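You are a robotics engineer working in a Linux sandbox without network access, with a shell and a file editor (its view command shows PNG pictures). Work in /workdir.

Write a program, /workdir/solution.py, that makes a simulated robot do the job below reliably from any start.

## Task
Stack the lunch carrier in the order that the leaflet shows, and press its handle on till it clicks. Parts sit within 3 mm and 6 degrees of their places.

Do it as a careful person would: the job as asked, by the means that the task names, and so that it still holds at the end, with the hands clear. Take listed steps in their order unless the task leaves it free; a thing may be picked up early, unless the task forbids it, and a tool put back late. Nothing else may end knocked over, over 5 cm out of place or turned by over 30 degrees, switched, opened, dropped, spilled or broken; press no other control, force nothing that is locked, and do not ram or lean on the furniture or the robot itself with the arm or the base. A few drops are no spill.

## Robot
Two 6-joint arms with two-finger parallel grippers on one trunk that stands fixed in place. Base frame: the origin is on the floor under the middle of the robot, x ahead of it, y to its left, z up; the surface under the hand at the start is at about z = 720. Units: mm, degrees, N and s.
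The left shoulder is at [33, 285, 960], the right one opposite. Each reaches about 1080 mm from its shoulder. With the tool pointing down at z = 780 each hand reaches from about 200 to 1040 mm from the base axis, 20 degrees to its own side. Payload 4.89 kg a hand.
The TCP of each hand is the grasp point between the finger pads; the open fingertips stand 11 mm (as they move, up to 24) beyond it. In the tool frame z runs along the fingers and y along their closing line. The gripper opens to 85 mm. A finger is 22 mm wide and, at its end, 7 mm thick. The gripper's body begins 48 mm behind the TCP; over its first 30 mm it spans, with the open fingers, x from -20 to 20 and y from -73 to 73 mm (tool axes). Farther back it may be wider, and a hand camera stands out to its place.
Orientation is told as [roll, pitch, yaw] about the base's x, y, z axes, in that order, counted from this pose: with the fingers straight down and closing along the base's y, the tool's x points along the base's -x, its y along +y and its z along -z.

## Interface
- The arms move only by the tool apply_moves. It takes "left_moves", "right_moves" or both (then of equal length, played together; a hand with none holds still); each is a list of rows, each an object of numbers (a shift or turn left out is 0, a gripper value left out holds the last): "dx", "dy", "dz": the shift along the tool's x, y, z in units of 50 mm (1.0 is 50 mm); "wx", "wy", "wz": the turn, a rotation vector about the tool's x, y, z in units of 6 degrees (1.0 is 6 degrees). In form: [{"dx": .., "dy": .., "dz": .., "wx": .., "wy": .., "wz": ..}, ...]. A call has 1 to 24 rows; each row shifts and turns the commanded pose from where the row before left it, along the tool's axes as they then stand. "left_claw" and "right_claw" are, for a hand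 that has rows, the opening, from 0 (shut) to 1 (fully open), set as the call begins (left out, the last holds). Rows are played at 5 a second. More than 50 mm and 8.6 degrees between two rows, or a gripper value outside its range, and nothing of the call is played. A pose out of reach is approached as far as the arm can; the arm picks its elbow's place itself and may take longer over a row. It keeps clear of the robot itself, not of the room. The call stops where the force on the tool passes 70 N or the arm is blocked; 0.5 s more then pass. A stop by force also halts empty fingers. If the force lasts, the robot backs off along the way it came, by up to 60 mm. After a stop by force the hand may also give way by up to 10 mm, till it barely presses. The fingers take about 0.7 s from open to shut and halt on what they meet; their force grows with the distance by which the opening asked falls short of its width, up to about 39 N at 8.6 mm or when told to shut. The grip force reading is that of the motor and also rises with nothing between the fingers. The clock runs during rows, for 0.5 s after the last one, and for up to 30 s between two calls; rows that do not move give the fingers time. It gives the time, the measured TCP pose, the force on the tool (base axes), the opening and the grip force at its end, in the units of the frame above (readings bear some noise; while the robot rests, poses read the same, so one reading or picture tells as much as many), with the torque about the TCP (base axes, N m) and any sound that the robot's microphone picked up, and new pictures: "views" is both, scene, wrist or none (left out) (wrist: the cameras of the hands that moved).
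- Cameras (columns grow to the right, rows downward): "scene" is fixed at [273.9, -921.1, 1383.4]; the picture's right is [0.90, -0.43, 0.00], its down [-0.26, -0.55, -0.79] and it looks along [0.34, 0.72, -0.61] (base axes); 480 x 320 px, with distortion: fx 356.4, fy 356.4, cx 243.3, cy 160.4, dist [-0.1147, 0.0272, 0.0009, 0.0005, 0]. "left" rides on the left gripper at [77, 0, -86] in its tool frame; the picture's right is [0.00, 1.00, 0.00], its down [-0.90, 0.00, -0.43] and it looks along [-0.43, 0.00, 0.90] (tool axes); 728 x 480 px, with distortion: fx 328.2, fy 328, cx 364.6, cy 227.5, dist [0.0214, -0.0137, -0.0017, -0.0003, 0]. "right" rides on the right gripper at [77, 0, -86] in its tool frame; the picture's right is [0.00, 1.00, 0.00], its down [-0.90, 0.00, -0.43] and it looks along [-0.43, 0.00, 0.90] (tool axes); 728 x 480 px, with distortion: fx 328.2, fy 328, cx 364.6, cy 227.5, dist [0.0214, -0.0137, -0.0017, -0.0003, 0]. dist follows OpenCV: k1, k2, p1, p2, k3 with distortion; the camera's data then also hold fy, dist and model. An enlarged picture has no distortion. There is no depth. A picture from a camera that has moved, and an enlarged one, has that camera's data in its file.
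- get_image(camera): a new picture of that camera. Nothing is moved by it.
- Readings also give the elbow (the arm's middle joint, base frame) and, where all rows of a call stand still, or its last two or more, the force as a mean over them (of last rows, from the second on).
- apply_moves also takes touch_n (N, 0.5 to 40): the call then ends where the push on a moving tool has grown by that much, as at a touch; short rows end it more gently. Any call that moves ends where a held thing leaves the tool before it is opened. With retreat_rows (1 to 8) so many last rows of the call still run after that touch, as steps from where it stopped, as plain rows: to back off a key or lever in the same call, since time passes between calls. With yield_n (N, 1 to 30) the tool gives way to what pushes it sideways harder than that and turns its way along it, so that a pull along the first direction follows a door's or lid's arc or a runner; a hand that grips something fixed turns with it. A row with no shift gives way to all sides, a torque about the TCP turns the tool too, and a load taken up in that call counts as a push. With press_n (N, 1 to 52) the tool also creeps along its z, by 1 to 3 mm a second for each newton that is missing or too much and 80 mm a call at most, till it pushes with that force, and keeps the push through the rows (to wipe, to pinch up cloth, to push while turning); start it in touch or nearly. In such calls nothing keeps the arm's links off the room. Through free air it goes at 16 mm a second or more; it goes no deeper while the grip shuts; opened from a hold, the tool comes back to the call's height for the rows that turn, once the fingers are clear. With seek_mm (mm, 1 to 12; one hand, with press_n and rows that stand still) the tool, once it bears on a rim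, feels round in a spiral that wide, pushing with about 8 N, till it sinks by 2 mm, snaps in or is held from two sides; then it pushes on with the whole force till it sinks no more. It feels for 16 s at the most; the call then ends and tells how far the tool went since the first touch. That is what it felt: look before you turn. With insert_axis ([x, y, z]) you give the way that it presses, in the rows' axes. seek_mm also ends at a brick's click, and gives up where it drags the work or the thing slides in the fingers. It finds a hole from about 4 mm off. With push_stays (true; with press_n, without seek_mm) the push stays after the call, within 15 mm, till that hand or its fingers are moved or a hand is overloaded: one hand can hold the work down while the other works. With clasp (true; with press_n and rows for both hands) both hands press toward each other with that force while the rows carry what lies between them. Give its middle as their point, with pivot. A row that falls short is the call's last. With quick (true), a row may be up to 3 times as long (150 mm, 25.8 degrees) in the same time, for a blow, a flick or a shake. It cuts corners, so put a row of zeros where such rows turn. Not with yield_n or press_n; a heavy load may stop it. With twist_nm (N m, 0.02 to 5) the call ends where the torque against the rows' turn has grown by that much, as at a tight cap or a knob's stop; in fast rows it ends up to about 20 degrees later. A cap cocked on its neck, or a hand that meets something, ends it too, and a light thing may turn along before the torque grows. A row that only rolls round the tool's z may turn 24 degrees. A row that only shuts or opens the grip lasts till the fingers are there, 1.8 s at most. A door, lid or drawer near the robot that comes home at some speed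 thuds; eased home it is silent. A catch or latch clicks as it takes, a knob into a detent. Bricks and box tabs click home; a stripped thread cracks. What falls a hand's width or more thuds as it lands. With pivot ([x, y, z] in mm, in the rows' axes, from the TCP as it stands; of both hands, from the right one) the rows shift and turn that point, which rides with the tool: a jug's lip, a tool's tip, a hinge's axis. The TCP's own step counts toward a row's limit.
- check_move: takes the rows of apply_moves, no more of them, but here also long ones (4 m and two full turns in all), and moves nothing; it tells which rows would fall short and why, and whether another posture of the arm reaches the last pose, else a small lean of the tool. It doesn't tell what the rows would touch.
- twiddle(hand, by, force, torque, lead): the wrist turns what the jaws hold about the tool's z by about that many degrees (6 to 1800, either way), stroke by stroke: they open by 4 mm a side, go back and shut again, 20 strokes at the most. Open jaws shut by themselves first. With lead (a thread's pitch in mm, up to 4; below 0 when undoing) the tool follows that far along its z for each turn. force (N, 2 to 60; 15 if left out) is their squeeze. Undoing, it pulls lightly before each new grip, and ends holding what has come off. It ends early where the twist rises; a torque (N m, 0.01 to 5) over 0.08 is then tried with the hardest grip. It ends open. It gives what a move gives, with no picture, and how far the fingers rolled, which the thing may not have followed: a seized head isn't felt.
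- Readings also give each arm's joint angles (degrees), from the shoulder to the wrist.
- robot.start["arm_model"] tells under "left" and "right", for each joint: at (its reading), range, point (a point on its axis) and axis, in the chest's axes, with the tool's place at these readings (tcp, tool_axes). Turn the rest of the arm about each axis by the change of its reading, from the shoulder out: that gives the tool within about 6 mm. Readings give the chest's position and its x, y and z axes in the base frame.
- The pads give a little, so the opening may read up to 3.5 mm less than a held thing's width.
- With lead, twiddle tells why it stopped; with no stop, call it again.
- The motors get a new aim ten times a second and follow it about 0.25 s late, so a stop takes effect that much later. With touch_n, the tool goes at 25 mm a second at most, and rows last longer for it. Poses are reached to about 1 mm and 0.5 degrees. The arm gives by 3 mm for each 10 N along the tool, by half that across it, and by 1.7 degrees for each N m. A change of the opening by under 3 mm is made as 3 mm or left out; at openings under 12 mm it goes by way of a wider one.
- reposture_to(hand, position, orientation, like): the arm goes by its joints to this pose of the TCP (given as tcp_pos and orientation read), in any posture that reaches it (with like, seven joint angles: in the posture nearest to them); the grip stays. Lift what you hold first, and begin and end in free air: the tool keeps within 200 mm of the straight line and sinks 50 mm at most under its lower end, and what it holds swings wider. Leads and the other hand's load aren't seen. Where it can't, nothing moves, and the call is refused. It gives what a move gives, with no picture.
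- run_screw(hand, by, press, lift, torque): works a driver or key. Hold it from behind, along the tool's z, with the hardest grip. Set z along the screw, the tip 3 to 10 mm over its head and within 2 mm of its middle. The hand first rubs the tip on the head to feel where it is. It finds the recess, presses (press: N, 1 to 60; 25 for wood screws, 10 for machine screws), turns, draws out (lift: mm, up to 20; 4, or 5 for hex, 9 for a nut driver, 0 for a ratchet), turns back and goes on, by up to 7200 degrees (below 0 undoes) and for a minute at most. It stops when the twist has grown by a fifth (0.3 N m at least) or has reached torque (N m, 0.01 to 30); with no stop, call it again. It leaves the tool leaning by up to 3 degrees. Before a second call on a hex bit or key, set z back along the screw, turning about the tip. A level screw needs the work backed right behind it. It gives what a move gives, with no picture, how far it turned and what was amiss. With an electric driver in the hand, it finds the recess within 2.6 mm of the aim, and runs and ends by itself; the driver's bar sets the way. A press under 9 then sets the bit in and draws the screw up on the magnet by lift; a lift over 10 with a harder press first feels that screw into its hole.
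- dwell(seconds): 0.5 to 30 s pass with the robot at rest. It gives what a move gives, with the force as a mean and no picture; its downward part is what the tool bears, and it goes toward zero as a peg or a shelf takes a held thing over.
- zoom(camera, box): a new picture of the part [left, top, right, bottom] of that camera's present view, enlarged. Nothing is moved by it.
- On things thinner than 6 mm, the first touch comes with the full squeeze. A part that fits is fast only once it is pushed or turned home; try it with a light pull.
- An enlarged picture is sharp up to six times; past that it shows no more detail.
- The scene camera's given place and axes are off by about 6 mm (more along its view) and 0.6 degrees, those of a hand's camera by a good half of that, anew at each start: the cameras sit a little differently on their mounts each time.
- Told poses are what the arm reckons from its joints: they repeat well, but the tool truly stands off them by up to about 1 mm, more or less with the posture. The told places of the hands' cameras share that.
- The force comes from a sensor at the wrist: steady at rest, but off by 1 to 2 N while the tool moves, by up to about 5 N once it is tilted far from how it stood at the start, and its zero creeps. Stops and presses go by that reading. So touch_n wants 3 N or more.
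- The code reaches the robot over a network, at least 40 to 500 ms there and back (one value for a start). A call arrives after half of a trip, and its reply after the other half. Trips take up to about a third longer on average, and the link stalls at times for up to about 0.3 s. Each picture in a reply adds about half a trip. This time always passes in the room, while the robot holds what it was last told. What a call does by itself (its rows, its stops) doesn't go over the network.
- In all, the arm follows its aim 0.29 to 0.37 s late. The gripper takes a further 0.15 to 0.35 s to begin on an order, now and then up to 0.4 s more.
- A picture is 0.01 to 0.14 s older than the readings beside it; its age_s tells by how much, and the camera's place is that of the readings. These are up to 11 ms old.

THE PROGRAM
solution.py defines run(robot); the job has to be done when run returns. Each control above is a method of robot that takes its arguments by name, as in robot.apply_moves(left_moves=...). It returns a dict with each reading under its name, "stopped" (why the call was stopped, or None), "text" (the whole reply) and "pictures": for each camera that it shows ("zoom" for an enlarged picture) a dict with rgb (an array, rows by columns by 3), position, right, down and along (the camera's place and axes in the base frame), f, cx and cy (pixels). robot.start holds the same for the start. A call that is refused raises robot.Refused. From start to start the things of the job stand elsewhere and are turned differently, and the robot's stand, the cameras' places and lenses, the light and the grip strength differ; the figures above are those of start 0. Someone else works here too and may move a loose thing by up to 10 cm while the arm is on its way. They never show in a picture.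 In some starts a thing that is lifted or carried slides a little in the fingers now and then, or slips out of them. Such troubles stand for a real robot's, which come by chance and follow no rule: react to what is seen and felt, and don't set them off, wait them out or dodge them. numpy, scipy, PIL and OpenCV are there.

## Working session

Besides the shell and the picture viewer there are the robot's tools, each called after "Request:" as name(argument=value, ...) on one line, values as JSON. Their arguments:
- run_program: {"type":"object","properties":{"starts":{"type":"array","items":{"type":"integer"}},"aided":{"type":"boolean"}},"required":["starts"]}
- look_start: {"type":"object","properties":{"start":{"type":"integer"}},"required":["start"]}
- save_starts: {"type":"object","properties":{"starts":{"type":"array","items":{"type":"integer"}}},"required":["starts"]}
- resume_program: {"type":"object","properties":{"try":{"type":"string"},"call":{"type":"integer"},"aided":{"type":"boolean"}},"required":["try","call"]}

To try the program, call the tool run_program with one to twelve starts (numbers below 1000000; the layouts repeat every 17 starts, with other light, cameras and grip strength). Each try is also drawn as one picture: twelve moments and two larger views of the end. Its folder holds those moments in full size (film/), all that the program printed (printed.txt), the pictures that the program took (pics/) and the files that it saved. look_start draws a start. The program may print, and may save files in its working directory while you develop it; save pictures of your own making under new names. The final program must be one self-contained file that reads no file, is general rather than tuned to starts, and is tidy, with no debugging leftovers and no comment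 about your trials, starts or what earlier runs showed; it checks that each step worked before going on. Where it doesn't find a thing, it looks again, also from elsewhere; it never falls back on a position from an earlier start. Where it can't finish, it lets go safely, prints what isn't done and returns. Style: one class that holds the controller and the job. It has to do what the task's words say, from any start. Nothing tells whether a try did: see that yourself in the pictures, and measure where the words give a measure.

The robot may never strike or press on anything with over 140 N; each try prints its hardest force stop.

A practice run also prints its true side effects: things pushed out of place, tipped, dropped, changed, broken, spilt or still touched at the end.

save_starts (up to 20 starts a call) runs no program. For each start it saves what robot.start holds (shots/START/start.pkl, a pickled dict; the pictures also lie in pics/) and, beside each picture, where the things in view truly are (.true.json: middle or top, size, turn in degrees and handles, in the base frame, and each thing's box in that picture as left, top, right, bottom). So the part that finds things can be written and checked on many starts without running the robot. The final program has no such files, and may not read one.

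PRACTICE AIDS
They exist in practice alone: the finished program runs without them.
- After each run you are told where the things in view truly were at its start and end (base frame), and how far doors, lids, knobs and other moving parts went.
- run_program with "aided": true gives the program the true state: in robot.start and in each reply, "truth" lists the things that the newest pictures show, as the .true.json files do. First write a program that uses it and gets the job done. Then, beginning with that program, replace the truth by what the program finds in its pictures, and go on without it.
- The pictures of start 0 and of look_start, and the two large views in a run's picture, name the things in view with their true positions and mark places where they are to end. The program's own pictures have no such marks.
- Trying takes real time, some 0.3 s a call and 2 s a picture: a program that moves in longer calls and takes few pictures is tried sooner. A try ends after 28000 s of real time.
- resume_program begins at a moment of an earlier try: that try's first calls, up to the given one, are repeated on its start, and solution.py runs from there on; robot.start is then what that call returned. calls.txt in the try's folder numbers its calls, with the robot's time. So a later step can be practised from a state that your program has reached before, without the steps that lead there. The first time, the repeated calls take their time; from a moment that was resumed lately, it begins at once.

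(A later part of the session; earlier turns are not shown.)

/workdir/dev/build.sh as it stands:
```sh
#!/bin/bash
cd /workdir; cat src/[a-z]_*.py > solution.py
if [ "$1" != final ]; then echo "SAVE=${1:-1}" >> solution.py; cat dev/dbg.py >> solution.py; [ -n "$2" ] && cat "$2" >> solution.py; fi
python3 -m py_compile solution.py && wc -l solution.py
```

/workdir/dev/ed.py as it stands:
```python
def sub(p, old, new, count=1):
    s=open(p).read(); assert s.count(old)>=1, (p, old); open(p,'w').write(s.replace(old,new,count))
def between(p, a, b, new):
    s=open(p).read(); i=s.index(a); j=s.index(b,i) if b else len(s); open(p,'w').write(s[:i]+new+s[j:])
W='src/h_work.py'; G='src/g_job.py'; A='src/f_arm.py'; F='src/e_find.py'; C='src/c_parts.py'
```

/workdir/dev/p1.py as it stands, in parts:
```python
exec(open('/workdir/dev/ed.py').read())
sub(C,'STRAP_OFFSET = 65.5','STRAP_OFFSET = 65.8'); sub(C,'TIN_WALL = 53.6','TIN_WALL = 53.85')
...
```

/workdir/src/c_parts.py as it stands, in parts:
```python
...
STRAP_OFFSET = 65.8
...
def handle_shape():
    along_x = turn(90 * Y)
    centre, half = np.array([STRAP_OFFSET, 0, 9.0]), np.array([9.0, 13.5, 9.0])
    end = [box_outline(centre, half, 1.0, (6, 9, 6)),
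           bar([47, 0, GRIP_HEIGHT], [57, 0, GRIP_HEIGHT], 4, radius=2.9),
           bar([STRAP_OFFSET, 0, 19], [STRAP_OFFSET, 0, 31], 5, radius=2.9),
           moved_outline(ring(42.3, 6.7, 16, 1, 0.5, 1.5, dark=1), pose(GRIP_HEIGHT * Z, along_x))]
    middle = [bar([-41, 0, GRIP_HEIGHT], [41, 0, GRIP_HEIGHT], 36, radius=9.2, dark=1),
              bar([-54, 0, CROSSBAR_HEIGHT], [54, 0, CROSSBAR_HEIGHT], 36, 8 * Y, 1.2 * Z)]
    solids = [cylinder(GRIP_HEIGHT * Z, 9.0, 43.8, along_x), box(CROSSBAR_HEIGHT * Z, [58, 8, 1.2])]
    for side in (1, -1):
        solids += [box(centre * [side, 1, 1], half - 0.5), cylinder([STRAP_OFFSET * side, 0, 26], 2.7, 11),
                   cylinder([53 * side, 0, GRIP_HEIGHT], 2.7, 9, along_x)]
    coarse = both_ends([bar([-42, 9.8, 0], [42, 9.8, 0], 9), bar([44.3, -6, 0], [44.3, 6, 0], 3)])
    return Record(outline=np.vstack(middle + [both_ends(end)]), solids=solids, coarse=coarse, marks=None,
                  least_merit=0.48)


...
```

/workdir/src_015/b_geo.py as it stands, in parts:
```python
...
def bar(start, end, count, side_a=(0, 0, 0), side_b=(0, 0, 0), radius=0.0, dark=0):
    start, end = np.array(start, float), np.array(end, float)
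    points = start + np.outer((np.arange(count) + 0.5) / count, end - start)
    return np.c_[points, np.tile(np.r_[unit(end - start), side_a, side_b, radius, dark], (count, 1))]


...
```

View /workdir/dev/m.png

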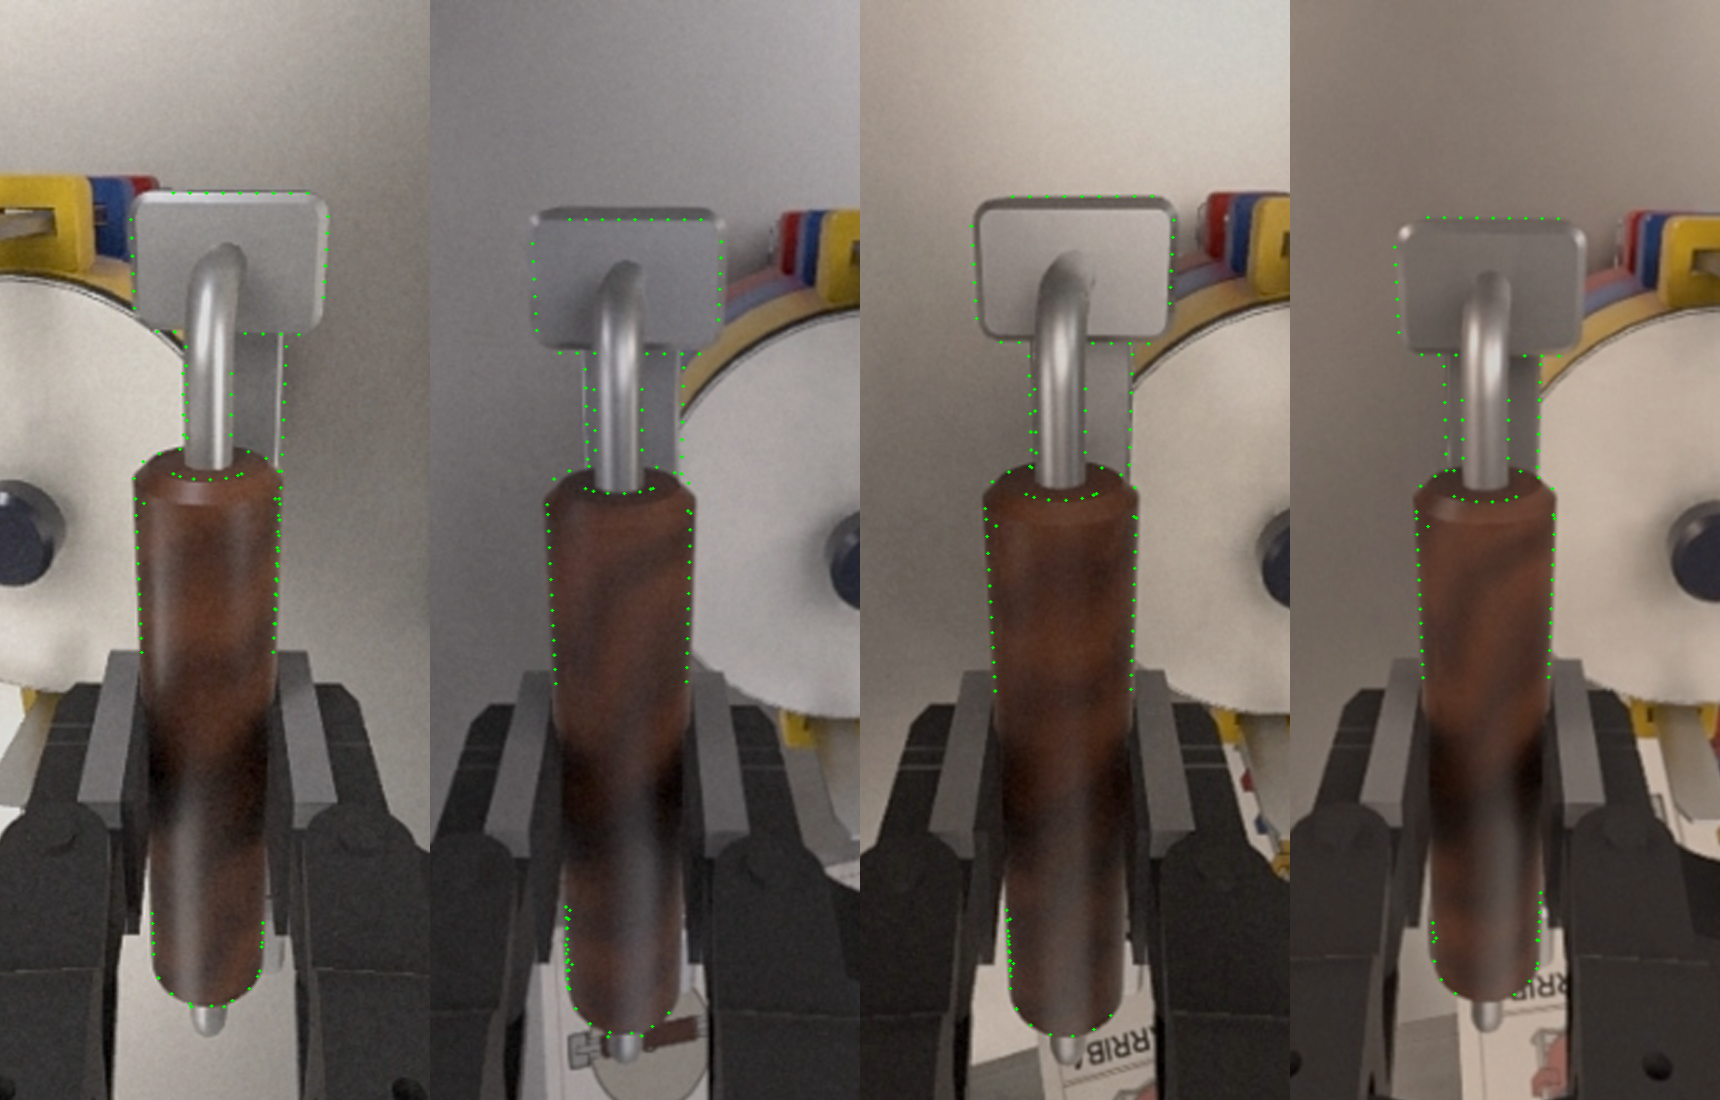

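```bash
cd /workdir && sed -i 's/radius=9.2, dark=1/radius=9.45, dark=1/' src/c_parts.py
E='end = [box_outline(centre, half, 1.0, (6, 9, 6)),'
python3 dev/q14.py -h
python3 dev/q14.py -h "$E=>$E bar([73.6,-10,18],[73.6,10,18],9), bar([58,-10,18],[58,10,18],9),"
python3 dev/q14.py -h "$E=>${E/1.0/1.6} bar([73.6,-10,18],[73.6,10,18],9), bar([58,-10,18],[58,10,18],9),bar([60,12.3,18],[71.6,12.3,18],6),bar([60,-12.3,18],[71.6,-12.3,18],6),"
python3 dev/q14.py -h '[9.0, 13.5, 9.0]=>[8.8, 13.4, 9.0]' '(6, 0.7, 6, 3, 6, 0.5)=>(6, 0.3, 6, 3, 6, 0.3)' 
python3 dev/q14.py -h '(6, 0.7, 6, 3, 6, 0.5)=>(6, 0.7, 3, 3, 2, 0.5)' 
python3 dev/q14.py -h 'ring(42.3, 6.7, 16, 1, 0.5, 1.5, dark=1)=>ring(42.3, 7.0, 32, 1, 0.5, 1.5, dark=1)' 
```

```text
      load xyz, frame xy, rel xy, yaw, lean, ok, merit
handle 37 mean [-0.91 -0.33  0.98 -0.4  -0.68 -0.51  0.36  0.06  0.26  1.    0.83] 
        std [0.74 1.21 0.78 0.83 1.79 0.43 0.93 0.67 0.84 0.   0.03] rms rel [0.67 1.  ]
      load xyz, frame xy, rel xy, yaw, lean, ok, merit
handle 37 mean [-0.7  -0.32  0.38 -0.4  -0.69 -0.29  0.37  0.08  0.14  1.    0.83] 
        std [0.81 1.21 0.34 0.83 1.79 0.36 0.93 0.64 0.63 0.   0.03] rms rel [0.47 1.  ]
      load xyz, frame xy, rel xy, yaw, lean, ok, merit
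handle 37 mean [-0.71 -0.3   0.25 -0.4  -0.69 -0.31  0.39  0.07  0.1   1.    0.83] 
        std [0.83 1.19 0.73 0.83 1.8  0.38 0.93 0.68 0.51 0.   0.03] rms rel [0.49 1.01]
      load xyz, frame xy, rel xy, yaw, lean, ok, merit
handle 37 mean [-0.97 -0.35  1.02 -0.4  -0.69 -0.57  0.34  0.09  0.18  1.    0.83] 
        std [0.75 1.17 0.85 0.83 1.79 0.49 0.93 0.62 0.72 0.   0.03] rms rel [0.75 0.99]
      load xyz, frame xy, rel xy, yaw, lean, ok, merit
handle 37 mean [-0.76 -0.32  0.45 -0.4  -0.69 -0.35  0.36  0.05  0.18  1.    0.83] 
        std [0.79 1.21 0.43 0.83 1.79 0.41 0.93 0.66 0.63 0.   0.03] rms rel [0.54 1.  ]
      load xyz, frame xy, rel xy, yaw, lean, ok, merit
handle 37 mean [-0.99 -0.33  1.41 -0.4  -0.69 -0.59  0.35  0.05  0.53  1.    0.83] 
        std [0.74 1.21 0.78 0.83 1.79 0.36 0.92 0.63 1.03 0.   0.03] rms rel [0.69 0.99]
```

```bash
cd /workdir && cat > /tmp/e.py <<'EOF'
exec(open('dev/ed.py').read())
sub(C,'''    middle = [bar([-41''','''    end += [bar([x, -10, 18], [x, 10, 18], 9) for x in (STRAP_OFFSET - 7.8, STRAP_OFFSET + 7.8)]
    middle = [bar([-41''')
EOF
grep -q "STRAP_OFFSET - 7.8" src/c_parts.py || python3 /tmp/e.py; sed -n '/^def handle_shape/,/^LEAFLET_FACE/p' src/c_parts.py
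python3 dev/q14.py -h '(6, 0.7, 6, 3, 6, 0.5)=>(6, 0.7, 4, 3, 4, 0.5)' 
python3 dev/q14.py -h '[9.0, 13.5, 9.0]=>[9.2, 13.5, 9.0]' 'STRAP_OFFSET - 7.8, STRAP_OFFSET + 7.8=>STRAP_OFFSET - 8.0, STRAP_OFFSET + 8.0'
python3 dev/q14.py 
python3 dev/q14.py '(1.5, 0.02, 0.02, 0.02, 0.02, 0.02)=>(1.5, 0.6, 0.02, 0.02, 0.02, 0.02)'
```

```text
def handle_shape():
    along_x = turn(90 * Y)
    centre, half = np.array([STRAP_OFFSET, 0, 9.0]), np.array([9.0, 13.5, 9.0])
    end = [box_outline(centre, half, 1.0, (6, 9, 6)),
           bar([47, 0, GRIP_HEIGHT], [57, 0, GRIP_HEIGHT], 4, radius=2.9),
           bar([STRAP_OFFSET, 0, 19], [STRAP_OFFSET, 0, 31], 5, radius=2.9),
           moved_outline(ring(42.3, 6.7, 16, 1, 0.5, 1.5, dark=1), pose(GRIP_HEIGHT * Z, along_x))]
    end += [bar([x, -10, 18], [x, 10, 18], 9) for x in (STRAP_OFFSET - 7.8, STRAP_OFFSET + 7.8)]
    middle = [bar([-41, 0, GRIP_HEIGHT], [41, 0, GRIP_HEIGHT], 36, radius=9.45, dark=1),
              bar([-54, 0, CROSSBAR_HEIGHT], [54, 0, CROSSBAR_HEIGHT], 36, 8 * Y, 1.2 * Z)]
    solids = [cylinder(GRIP_HEIGHT * Z, 9.0, 43.8, along_x), box(CROSSBAR_HEIGHT * Z, [58, 8, 1.2])]
    for side in (1, -1):
        solids += [box(centre * [side, 1, 1], half - 0.5), cylinder([STRAP_OFFSET * side, 0, 26], 2.7, 11),
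                   cylinder([53 * side, 0, GRIP_HEIGHT], 2.7, 9, along_x)]
    coarse = both_ends([bar([-42, 9.8, 0], [42, 9.8, 0], 9), bar([44.3, -6, 0], [44.3, 6, 0], 3)])
    return Record(outline=np.vstack(middle + [both_ends(end)]), solids=solids, coarse=coarse, marks=None,
                  least_merit=0.48)


LEAFLET_FACE = pose(rotation=np.c_[-Y, turn(30 * Y) @ Z, turn(30 * Y) @ -X])
      load xyz, frame xy, rel xy, yaw, lean, ok, merit
handle 37 mean [-0.69 -0.31  0.25 -0.4  -0.69 -0.29  0.37  0.06  0.12  1.    0.83] 
        std [0.81 1.21 0.69 0.83 1.79 0.38 0.93 0.63 0.65 0.   0.03] rms rel [0.48 1.  ]
      load xyz, frame xy, rel xy, yaw, lean, ok, merit
handle 37 mean [-0.78 -0.3   0.82 -0.4  -0.69 -0.37  0.38  0.07  0.15  1.    0.83] 
        std [0.88 1.21 1.01 0.83 1.78 0.41 0.91 0.67 0.83 0.   0.03] rms rel [0.56 0.99]
      load xyz, frame xy, rel xy, yaw, lean, ok, merit
tin 62 mean [-0.59 -0.28  0.65 -0.26 -0.53 -0.33  0.25  0.02 -0.43  1.    0.72] 
        std [0.88 0.97 0.35 0.93 1.28 0.55 0.78 0.46 0.48 0.   0.08] rms rel [0.64 0.82]
lid 22 mean [-0.55 -0.42 -0.04 -0.74 -0.56  0.19  0.14  0.   -0.02  1.    0.71] 
        std [0.77 1.02 0.42 0.84 1.15 0.42 0.55 0.   0.96 0.   0.05] rms rel [0.46 0.57]
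handle 37 mean [-0.7  -0.32  0.38 -0.4  -0.69 -0.29  0.37  0.08  0.14  1.    0.83] 
        std [0.81 1.21 0.34 0.83 1.79 0.36 0.93 0.64 0.63 0.   0.03] rms rel [0.47 1.  ]
      load xyz, frame xy, rel xy, yaw, lean, ok, merit
tin 62 mean [-0.59 -0.28  0.65 -0.26 -0.52 -0.33  0.24  0.02 -0.43  1.    0.72] 
        std [0.88 0.97 0.35 0.92 1.31 0.55 0.84 0.46 0.48 0.   0.08] rms rel [0.64 0.87]
lid 22 mean [-0.55 -0.42 -0.04 -0.68 -0.54  0.13  0.12  0.   -0.02  1.    0.7 ] 
        std [0.77 1.02 0.42 0.85 1.19 0.41 0.59 0.   0.96 0.   0.05] rms rel [0.43 0.6 ]
handle 37 mean [-0.7  -0.32  0.38 -0.4  -0.69 -0.29  0.37  0.08  0.14  1.    0.83] 
        std [0.81 1.21 0.34 0.82 1.72 0.35 0.81 0.64 0.63 0.   0.03] rms rel [0.46 0.89]
```

```bash
cd /workdir && dev/build.sh 1 && rm -rf src_018 && cp -r src src_018 && df -h . | tail -1
```

```text
1622 solution.py
/dev/vda        252G  3.8G   78G   5% /
```

Request:
run_program(starts=[37,38,39,40,41,42,43,44,45,46,47,48], aided=true)

```text
start 37: the program ran to its end; ended at 466 s after 203 calls; force stops 0; side effects: none; picture: runs/018_start37/film.png
truly, at the start (base frame, mm): lunch carrier frame middle [764.0, -163.0, 819.0], turned -115.0 degrees; red lunch tin middle [526.0, -406.0, 747.0], turned 113.0 degrees; blue lunch tin middle [743.0, 266.0, 747.0], turned -177.0 degrees; yellow lunch tin middle [744.0, -543.0, 747.0], turned 108.0 degrees; lunch carrier lid middle [528.0, -69.0, 736.0], turned -97.0 degrees; lunch carrier handle middle [709.0, 5.0, 732.0], turned 157.0 degrees; leaflet middle [965.0, -199.0, 853.0], turned -88.0 degrees
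truly, at the end (base frame, mm): lunch carrier frame middle [764.0, -164.0, 819.0], turned -115.0 degrees; red lunch tin middle [764.0, -165.0, 751.0], turned -115.0 degrees; blue lunch tin middle [764.0, -164.0, 800.0], turned 65.0 degrees; yellow lunch tin middle [764.0, -164.0, 849.0], turned -116.0 degrees; lunch carrier lid middle [764.0, -163.0, 888.0], turned -122.0 degrees; lunch carrier handle middle [764.0, -164.0, 929.0], turned 64.0 degrees
Done: red, blue, yellow, lid, handle are stacked, and the handle holds.

start 38: the program ran to its end; ended at 575 s after 239 calls; force stops 0; side effects: none; picture: runs/018_start38/film.png
truly, at the start (base frame, mm): lunch carrier frame middle [657.0, -144.0, 819.0], turned -166.0 degrees; red lunch tin middle [737.0, -392.0, 747.0], turned 2.0 degrees; blue lunch tin middle [910.0, 144.0, 747.0], turned -78.0 degrees; yellow lunch tin middle [844.0, -210.0, 747.0], turned -73.0 degrees; lunch carrier lid middle [602.0, 64.0, 736.0], turned 134.0 degrees; lunch carrier handle middle [849.0, -64.0, 745.0], turned -23.0 degrees
truly, at the end (base frame, mm): lunch carrier frame middle [657.0, -145.0, 819.0], turned -167.0 degrees; red lunch tin middle [658.0, -146.0, 751.0], turned 13.0 degrees; blue lunch tin middle [658.0, -145.0, 800.0], turned -167.0 degrees; yellow lunch tin middle [657.0, -145.0, 849.0], turned -167.0 degrees; lunch carrier lid middle [657.0, -144.0, 888.0], turned 116.0 degrees; lunch carrier handle middle [657.0, -145.0, 929.0], turned 32.0 degrees
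Trouble: the handle is no longer where it was.
Trouble: the handle does not sit in its place.
Done: red, blue, yellow, lid, handle are stacked, and the handle holds.

start 39: the program ran to its end; ended at 524 s after 236 calls; force stops 0; side effects: none; picture: runs/018_start39/film.png
truly, at the start (base frame, mm): lunch carrier frame middle [809.0, -202.0, 819.0], turned 88.0 degrees; red lunch tin middle [623.0, -291.0, 747.0], turned 118.0 degrees; blue lunch tin middle [903.0, 203.0, 747.0], turned 42.0 degrees; yellow lunch tin middle [840.0, -448.0, 747.0], turned -158.0 degrees; lunch carrier lid middle [645.0, -109.0, 736.0], turned -104.0 degrees; lunch carrier handle middle [759.0, 54.0, 732.0], turned 178.0 degrees
truly, at the end (base frame, mm): lunch carrier frame middle [812.0, -201.0, 819.0], turned 87.0 degrees; red lunch tin middle [813.0, -200.0, 751.0], turned 87.0 degrees; blue lunch tin middle [813.0, -201.0, 800.0], turned 87.0 degrees; yellow lunch tin middle [813.0, -202.0, 849.0], turned -93.0 degrees; lunch carrier lid middle [812.0, -202.0, 888.0], turned -106.0 degrees; lunch carrier handle middle [812.0, -201.0, 929.0], turned 87.0 degrees
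Done: red, blue, yellow, lid, handle are stacked, and the handle holds.

start 40: the program ran to its end; ended at 518 s after 240 calls; force stops 0; side effects: none; picture: runs/018_start40/film.png
truly, at the start (base frame, mm): lunch carrier frame middle [782.0, -256.0, 819.0], turned 106.0 degrees; red lunch tin middle [601.0, -235.0, 747.0], turned -118.0 degrees; blue lunch tin middle [766.0, 277.0, 747.0], turned 62.0 degrees; yellow lunch tin middle [972.0, -482.0, 747.0], turned -136.0 degrees; lunch carrier lid middle [714.0, -9.0, 736.0], turned 127.0 degrees; lunch carrier handle middle [866.0, -17.0, 732.0], turned 99.0 degrees
truly, at the end (base frame, mm): lunch carrier frame middle [785.0, -256.0, 819.0], turned 106.0 degrees; red lunch tin middle [785.0, -256.0, 751.0], turned -74.0 degrees; blue lunch tin middle [786.0, -256.0, 800.0], turned -74.0 degrees; yellow lunch tin middle [786.0, -257.0, 849.0], turned -74.0 degrees; lunch carrier lid middle [786.0, -256.0, 888.0], turned 113.0 degrees; lunch carrier handle middle [785.0, -256.0, 929.0], turned -74.0 degrees
Trouble: the blue slipped out of the right hand.
Done: red, blue, yellow, lid, handle are stacked, and the handle holds.

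start 41: the program ran to its end; ended at 549 s after 222 calls; force stops 0; side effects: none; picture: runs/018_start41/film.png
truly, at the start (base frame, mm): lunch carrier frame middle [744.0, -113.0, 819.0], turned -161.0 degrees; red lunch tin middle [543.0, -349.0, 747.0], turned 172.0 degrees; blue lunch tin middle [914.0, 231.0, 747.0], turned -70.0 degrees; yellow lunch tin middle [759.0, -466.0, 747.0], turned -125.0 degrees; lunch carrier lid middle [584.0, 93.0, 736.0], turned -105.0 degrees; lunch carrier handle middle [804.0, -253.0, 732.0], turned -11.0 degrees
truly, at the end (base frame, mm): lunch carrier frame middle [742.0, -114.0, 819.0], turned -160.0 degrees; red lunch tin middle [742.0, -113.0, 751.0], turned -160.0 degrees; blue lunch tin middle [743.0, -113.0, 800.0], turned -160.0 degrees; yellow lunch tin middle [742.0, -114.0, 849.0], turned -160.0 degrees; lunch carrier lid middle [743.0, -114.0, 887.0], turned -115.0 degrees; lunch carrier handle middle [742.0, -114.0, 929.0], turned -160.0 degrees
Done: red, blue, yellow, lid, handle are stacked, and the handle holds.

start 42: the program ran to its end; ended at 448 s after 205 calls; force stops 0; side effects: none; picture: runs/018_start42/film.png
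truly, at the start (base frame, mm): lunch carrier frame middle [613.0, -229.0, 819.0], turned 154.0 degrees; red lunch tin middle [476.0, -422.0, 747.0], turned -141.0 degrees; blue lunch tin middle [753.0, 174.0, 747.0], turned 82.0 degrees; yellow lunch tin middle [689.0, -537.0, 747.0], turned -114.0 degrees; lunch carrier lid middle [642.0, 2.0, 736.0], turned -67.0 degrees; lunch carrier handle middle [443.0, -25.0, 732.0], turned -177.0 degrees; leaflet middle [866.0, -205.0, 853.0], turned -91.0 degrees
truly, at the end (base frame, mm): lunch carrier frame middle [612.0, -230.0, 819.0], turned 155.0 degrees; red lunch tin middle [612.0, -230.0, 751.0], turned 155.0 degrees; blue lunch tin middle [612.0, -230.0, 800.0], turned -26.0 degrees; yellow lunch tin middle [612.0, -231.0, 849.0], turned -25.0 degrees; lunch carrier lid middle [612.0, -230.0, 887.0], turned -92.0 degrees; lunch carrier handle middle [612.0, -230.0, 929.0], turned -25.0 degrees
Done: red, blue, yellow, lid, handle are stacked, and the handle holds.

start 43: the program ran to its end; ended at 514 s after 211 calls; force stops 0; side effects: none; picture: runs/018_start43/film.png
truly, at the start (base frame, mm): lunch carrier frame middle [754.0, -142.0, 819.0], turned -91.0 degrees; red lunch tin middle [546.0, -387.0, 747.0], turned -64.0 degrees; blue lunch tin middle [807.0, 136.0, 747.0], turned -107.0 degrees; yellow lunch tin middle [838.0, -466.0, 747.0], turned 61.0 degrees; lunch carrier lid middle [545.0, 13.0, 736.0], turned 103.0 degrees; lunch carrier handle middle [877.0, -13.0, 732.0], turned -3.0 degrees
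truly, at the end (base frame, mm): lunch carrier frame middle [758.0, -142.0, 819.0], turned -90.0 degrees; red lunch tin middle [759.0, -141.0, 751.0], turned -90.0 degrees; blue lunch tin middle [759.0, -143.0, 800.0], turned -90.0 degrees; yellow lunch tin middle [759.0, -143.0, 849.0], turned 90.0 degrees; lunch carrier lid middle [759.0, -144.0, 887.0], turned 73.0 degrees; lunch carrier handle middle [758.0, -142.0, 929.0], turned 89.0 degrees
Done: red, blue, yellow, lid, handle are stacked, and the handle holds.

start 44: the program ran to its end; ended at 540 s after 240 calls; force stops 0; side effects: none; picture: runs/018_start44/film.png
truly, at the start (base frame, mm): lunch carrier frame middle [777.0, -135.0, 819.0], turned -89.0 degrees; red lunch tin middle [600.0, -389.0, 747.0], turned -102.0 degrees; blue lunch tin middle [661.0, 113.0, 747.0], turned -41.0 degrees; yellow lunch tin middle [794.0, -398.0, 747.0], turned 151.0 degrees; lunch carrier lid middle [596.0, -95.0, 736.0], turned 144.0 degrees; lunch carrier handle middle [856.0, 248.0, 732.0], turned 41.0 degrees
truly, at the end (base frame, mm): lunch carrier frame middle [780.0, -134.0, 819.0], turned -87.0 degrees; red lunch tin middle [781.0, -134.0, 751.0], turned -87.0 degrees; blue lunch tin middle [781.0, -134.0, 800.0], turned -87.0 degrees; yellow lunch tin middle [781.0, -134.0, 849.0], turned 93.0 degrees; lunch carrier lid middle [781.0, -135.0, 887.0], turned 149.0 degrees; lunch carrier handle middle [780.0, -134.0, 929.0], turned -87.0 degrees
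Trouble: the blue slipped out of the right hand.
Trouble: the yellow slipped out of the right hand.
Done: red, blue, yellow, lid, handle are stacked, and the handle holds.

start 45: the program ran to its end; ended at 484 s after 204 calls; force stops 0; side effects: none; picture: runs/018_start45/film.png
truly, at the start (base frame, mm): lunch carrier frame middle [689.0, -286.0, 819.0], turned 83.0 degrees; red lunch tin middle [507.0, -375.0, 747.0], turned -130.0 degrees; blue lunch tin middle [702.0, 152.0, 747.0], turned -1.0 degrees; yellow lunch tin middle [670.0, -624.0, 747.0], turned 118.0 degrees; lunch carrier lid middle [507.0, 32.0, 736.0], turned -103.0 degrees; lunch carrier handle middle [680.0, -17.0, 732.0], turned -141.0 degrees; leaflet middle [914.0, -200.0, 853.0], turned -90.0 degrees
truly, at the end (base frame, mm): lunch carrier frame middle [687.0, -285.0, 819.0], turned 83.0 degrees; red lunch tin middle [688.0, -285.0, 751.0], turned -97.0 degrees; blue lunch tin middle [687.0, -285.0, 800.0], turned -97.0 degrees; yellow lunch tin middle [687.0, -285.0, 849.0], turned 83.0 degrees; lunch carrier lid middle [687.0, -286.0, 887.0], turned -140.0 degrees; lunch carrier handle middle [687.0, -285.0, 929.0], turned 83.0 degrees
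Done: red, blue, yellow, lid, handle are stacked, and the handle holds.

start 46: the program ran to its end; ended at 597 s after 266 calls; force stops 0; side effects: none; picture: runs/018_start46/film.png
truly, at the start (base frame, mm): lunch carrier frame middle [749.0, -210.0, 819.0], turned -113.0 degrees; red lunch tin middle [665.0, -524.0, 747.0], turned 33.0 degrees; blue lunch tin middle [833.0, 195.0, 747.0], turned 126.0 degrees; yellow lunch tin middle [956.0, -468.0, 747.0], turned -96.0 degrees; lunch carrier lid middle [536.0, -19.0, 736.0], turned -140.0 degrees; lunch carrier handle middle [813.0, -66.0, 732.0], turned 6.0 degrees
truly, at the end (base frame, mm): lunch carrier frame middle [749.0, -213.0, 819.0], turned -112.0 degrees; red lunch tin middle [749.0, -214.0, 751.0], turned 68.0 degrees; blue lunch tin middle [749.0, -214.0, 800.0], turned -112.0 degrees; yellow lunch tin middle [749.0, -213.0, 849.0], turned -112.0 degrees; lunch carrier lid middle [750.0, -213.0, 887.0], turned -162.0 degrees; lunch carrier handle middle [749.0, -213.0, 929.0], turned 68.0 degrees
Trouble: the left hand has no free way to [ 511. -409. 1054.].
Trouble: the lid is no longer where it was.
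Done: red, blue, yellow, lid, handle are stacked, and the handle holds.

start 47: the program ran to its end; ended at 531 s after 250 calls; force stops 0; side effects: none; picture: runs/018_start47/film.png
truly, at the start (base frame, mm): lunch carrier frame middle [829.0, -274.0, 819.0], turned -85.0 degrees; red lunch tin middle [661.0, -239.0, 747.0], turned 73.0 degrees; blue lunch tin middle [789.0, 266.0, 747.0], turned 173.0 degrees; yellow lunch tin middle [826.0, -526.0, 747.0], turned -96.0 degrees; lunch carrier lid middle [704.0, -58.0, 736.0], turned -79.0 degrees; lunch carrier handle middle [838.0, 44.0, 732.0], turned 92.0 degrees
truly, at the end (base frame, mm): lunch carrier frame middle [830.0, -273.0, 819.0], turned -84.0 degrees; red lunch tin middle [831.0, -272.0, 751.0], turned 96.0 degrees; blue lunch tin middle [830.0, -273.0, 800.0], turned 96.0 degrees; yellow lunch tin middle [829.0, -273.0, 849.0], turned -84.0 degrees; lunch carrier lid middle [830.0, -273.0, 887.0], turned -103.0 degrees; lunch carrier handle middle [830.0, -273.0, 929.0], turned 96.0 degrees
Trouble: the red is no longer where it was.
Trouble: the handle slipped out of the left hand.
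Done: red, blue, yellow, lid, handle are stacked, and the handle holds.

start 48: the program ran to its end; ended at 580 s after 275 calls; force stops 0; side effects: none; picture: runs/018_start48/film.png
truly, at the start (base frame, mm): lunch carrier frame middle [587.0, -254.0, 819.0], turned 91.0 degrees; red lunch tin middle [760.0, -331.0, 747.0], turned 140.0 degrees; blue lunch tin middle [712.0, 222.0, 747.0], turned -34.0 degrees; yellow lunch tin middle [690.0, -602.0, 747.0], turned -133.0 degrees; lunch carrier lid middle [564.0, 32.0, 736.0], turned 15.0 degrees; lunch carrier handle middle [783.0, -87.0, 732.0], turned -82.0 degrees
truly, at the end (base frame, mm): lunch carrier frame middle [583.0, -252.0, 819.0], turned 90.0 degrees; red lunch tin middle [583.0, -252.0, 751.0], turned 90.0 degrees; blue lunch tin middle [582.0, -252.0, 800.0], turned -90.0 degrees; yellow lunch tin middle [583.0, -251.0, 849.0], turned -90.0 degrees; lunch carrier lid middle [584.0, -252.0, 888.0], turned -15.0 degrees; lunch carrier handle middle [583.0, -252.0, 929.0], turned 90.0 degrees
Trouble: the blue slipped out of the right hand.
Trouble: the blue is no longer where it was.
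Trouble: the yellow slipped out of the right hand.
Done: red, blue, yellow, lid, handle are stacked, and the handle holds.
```

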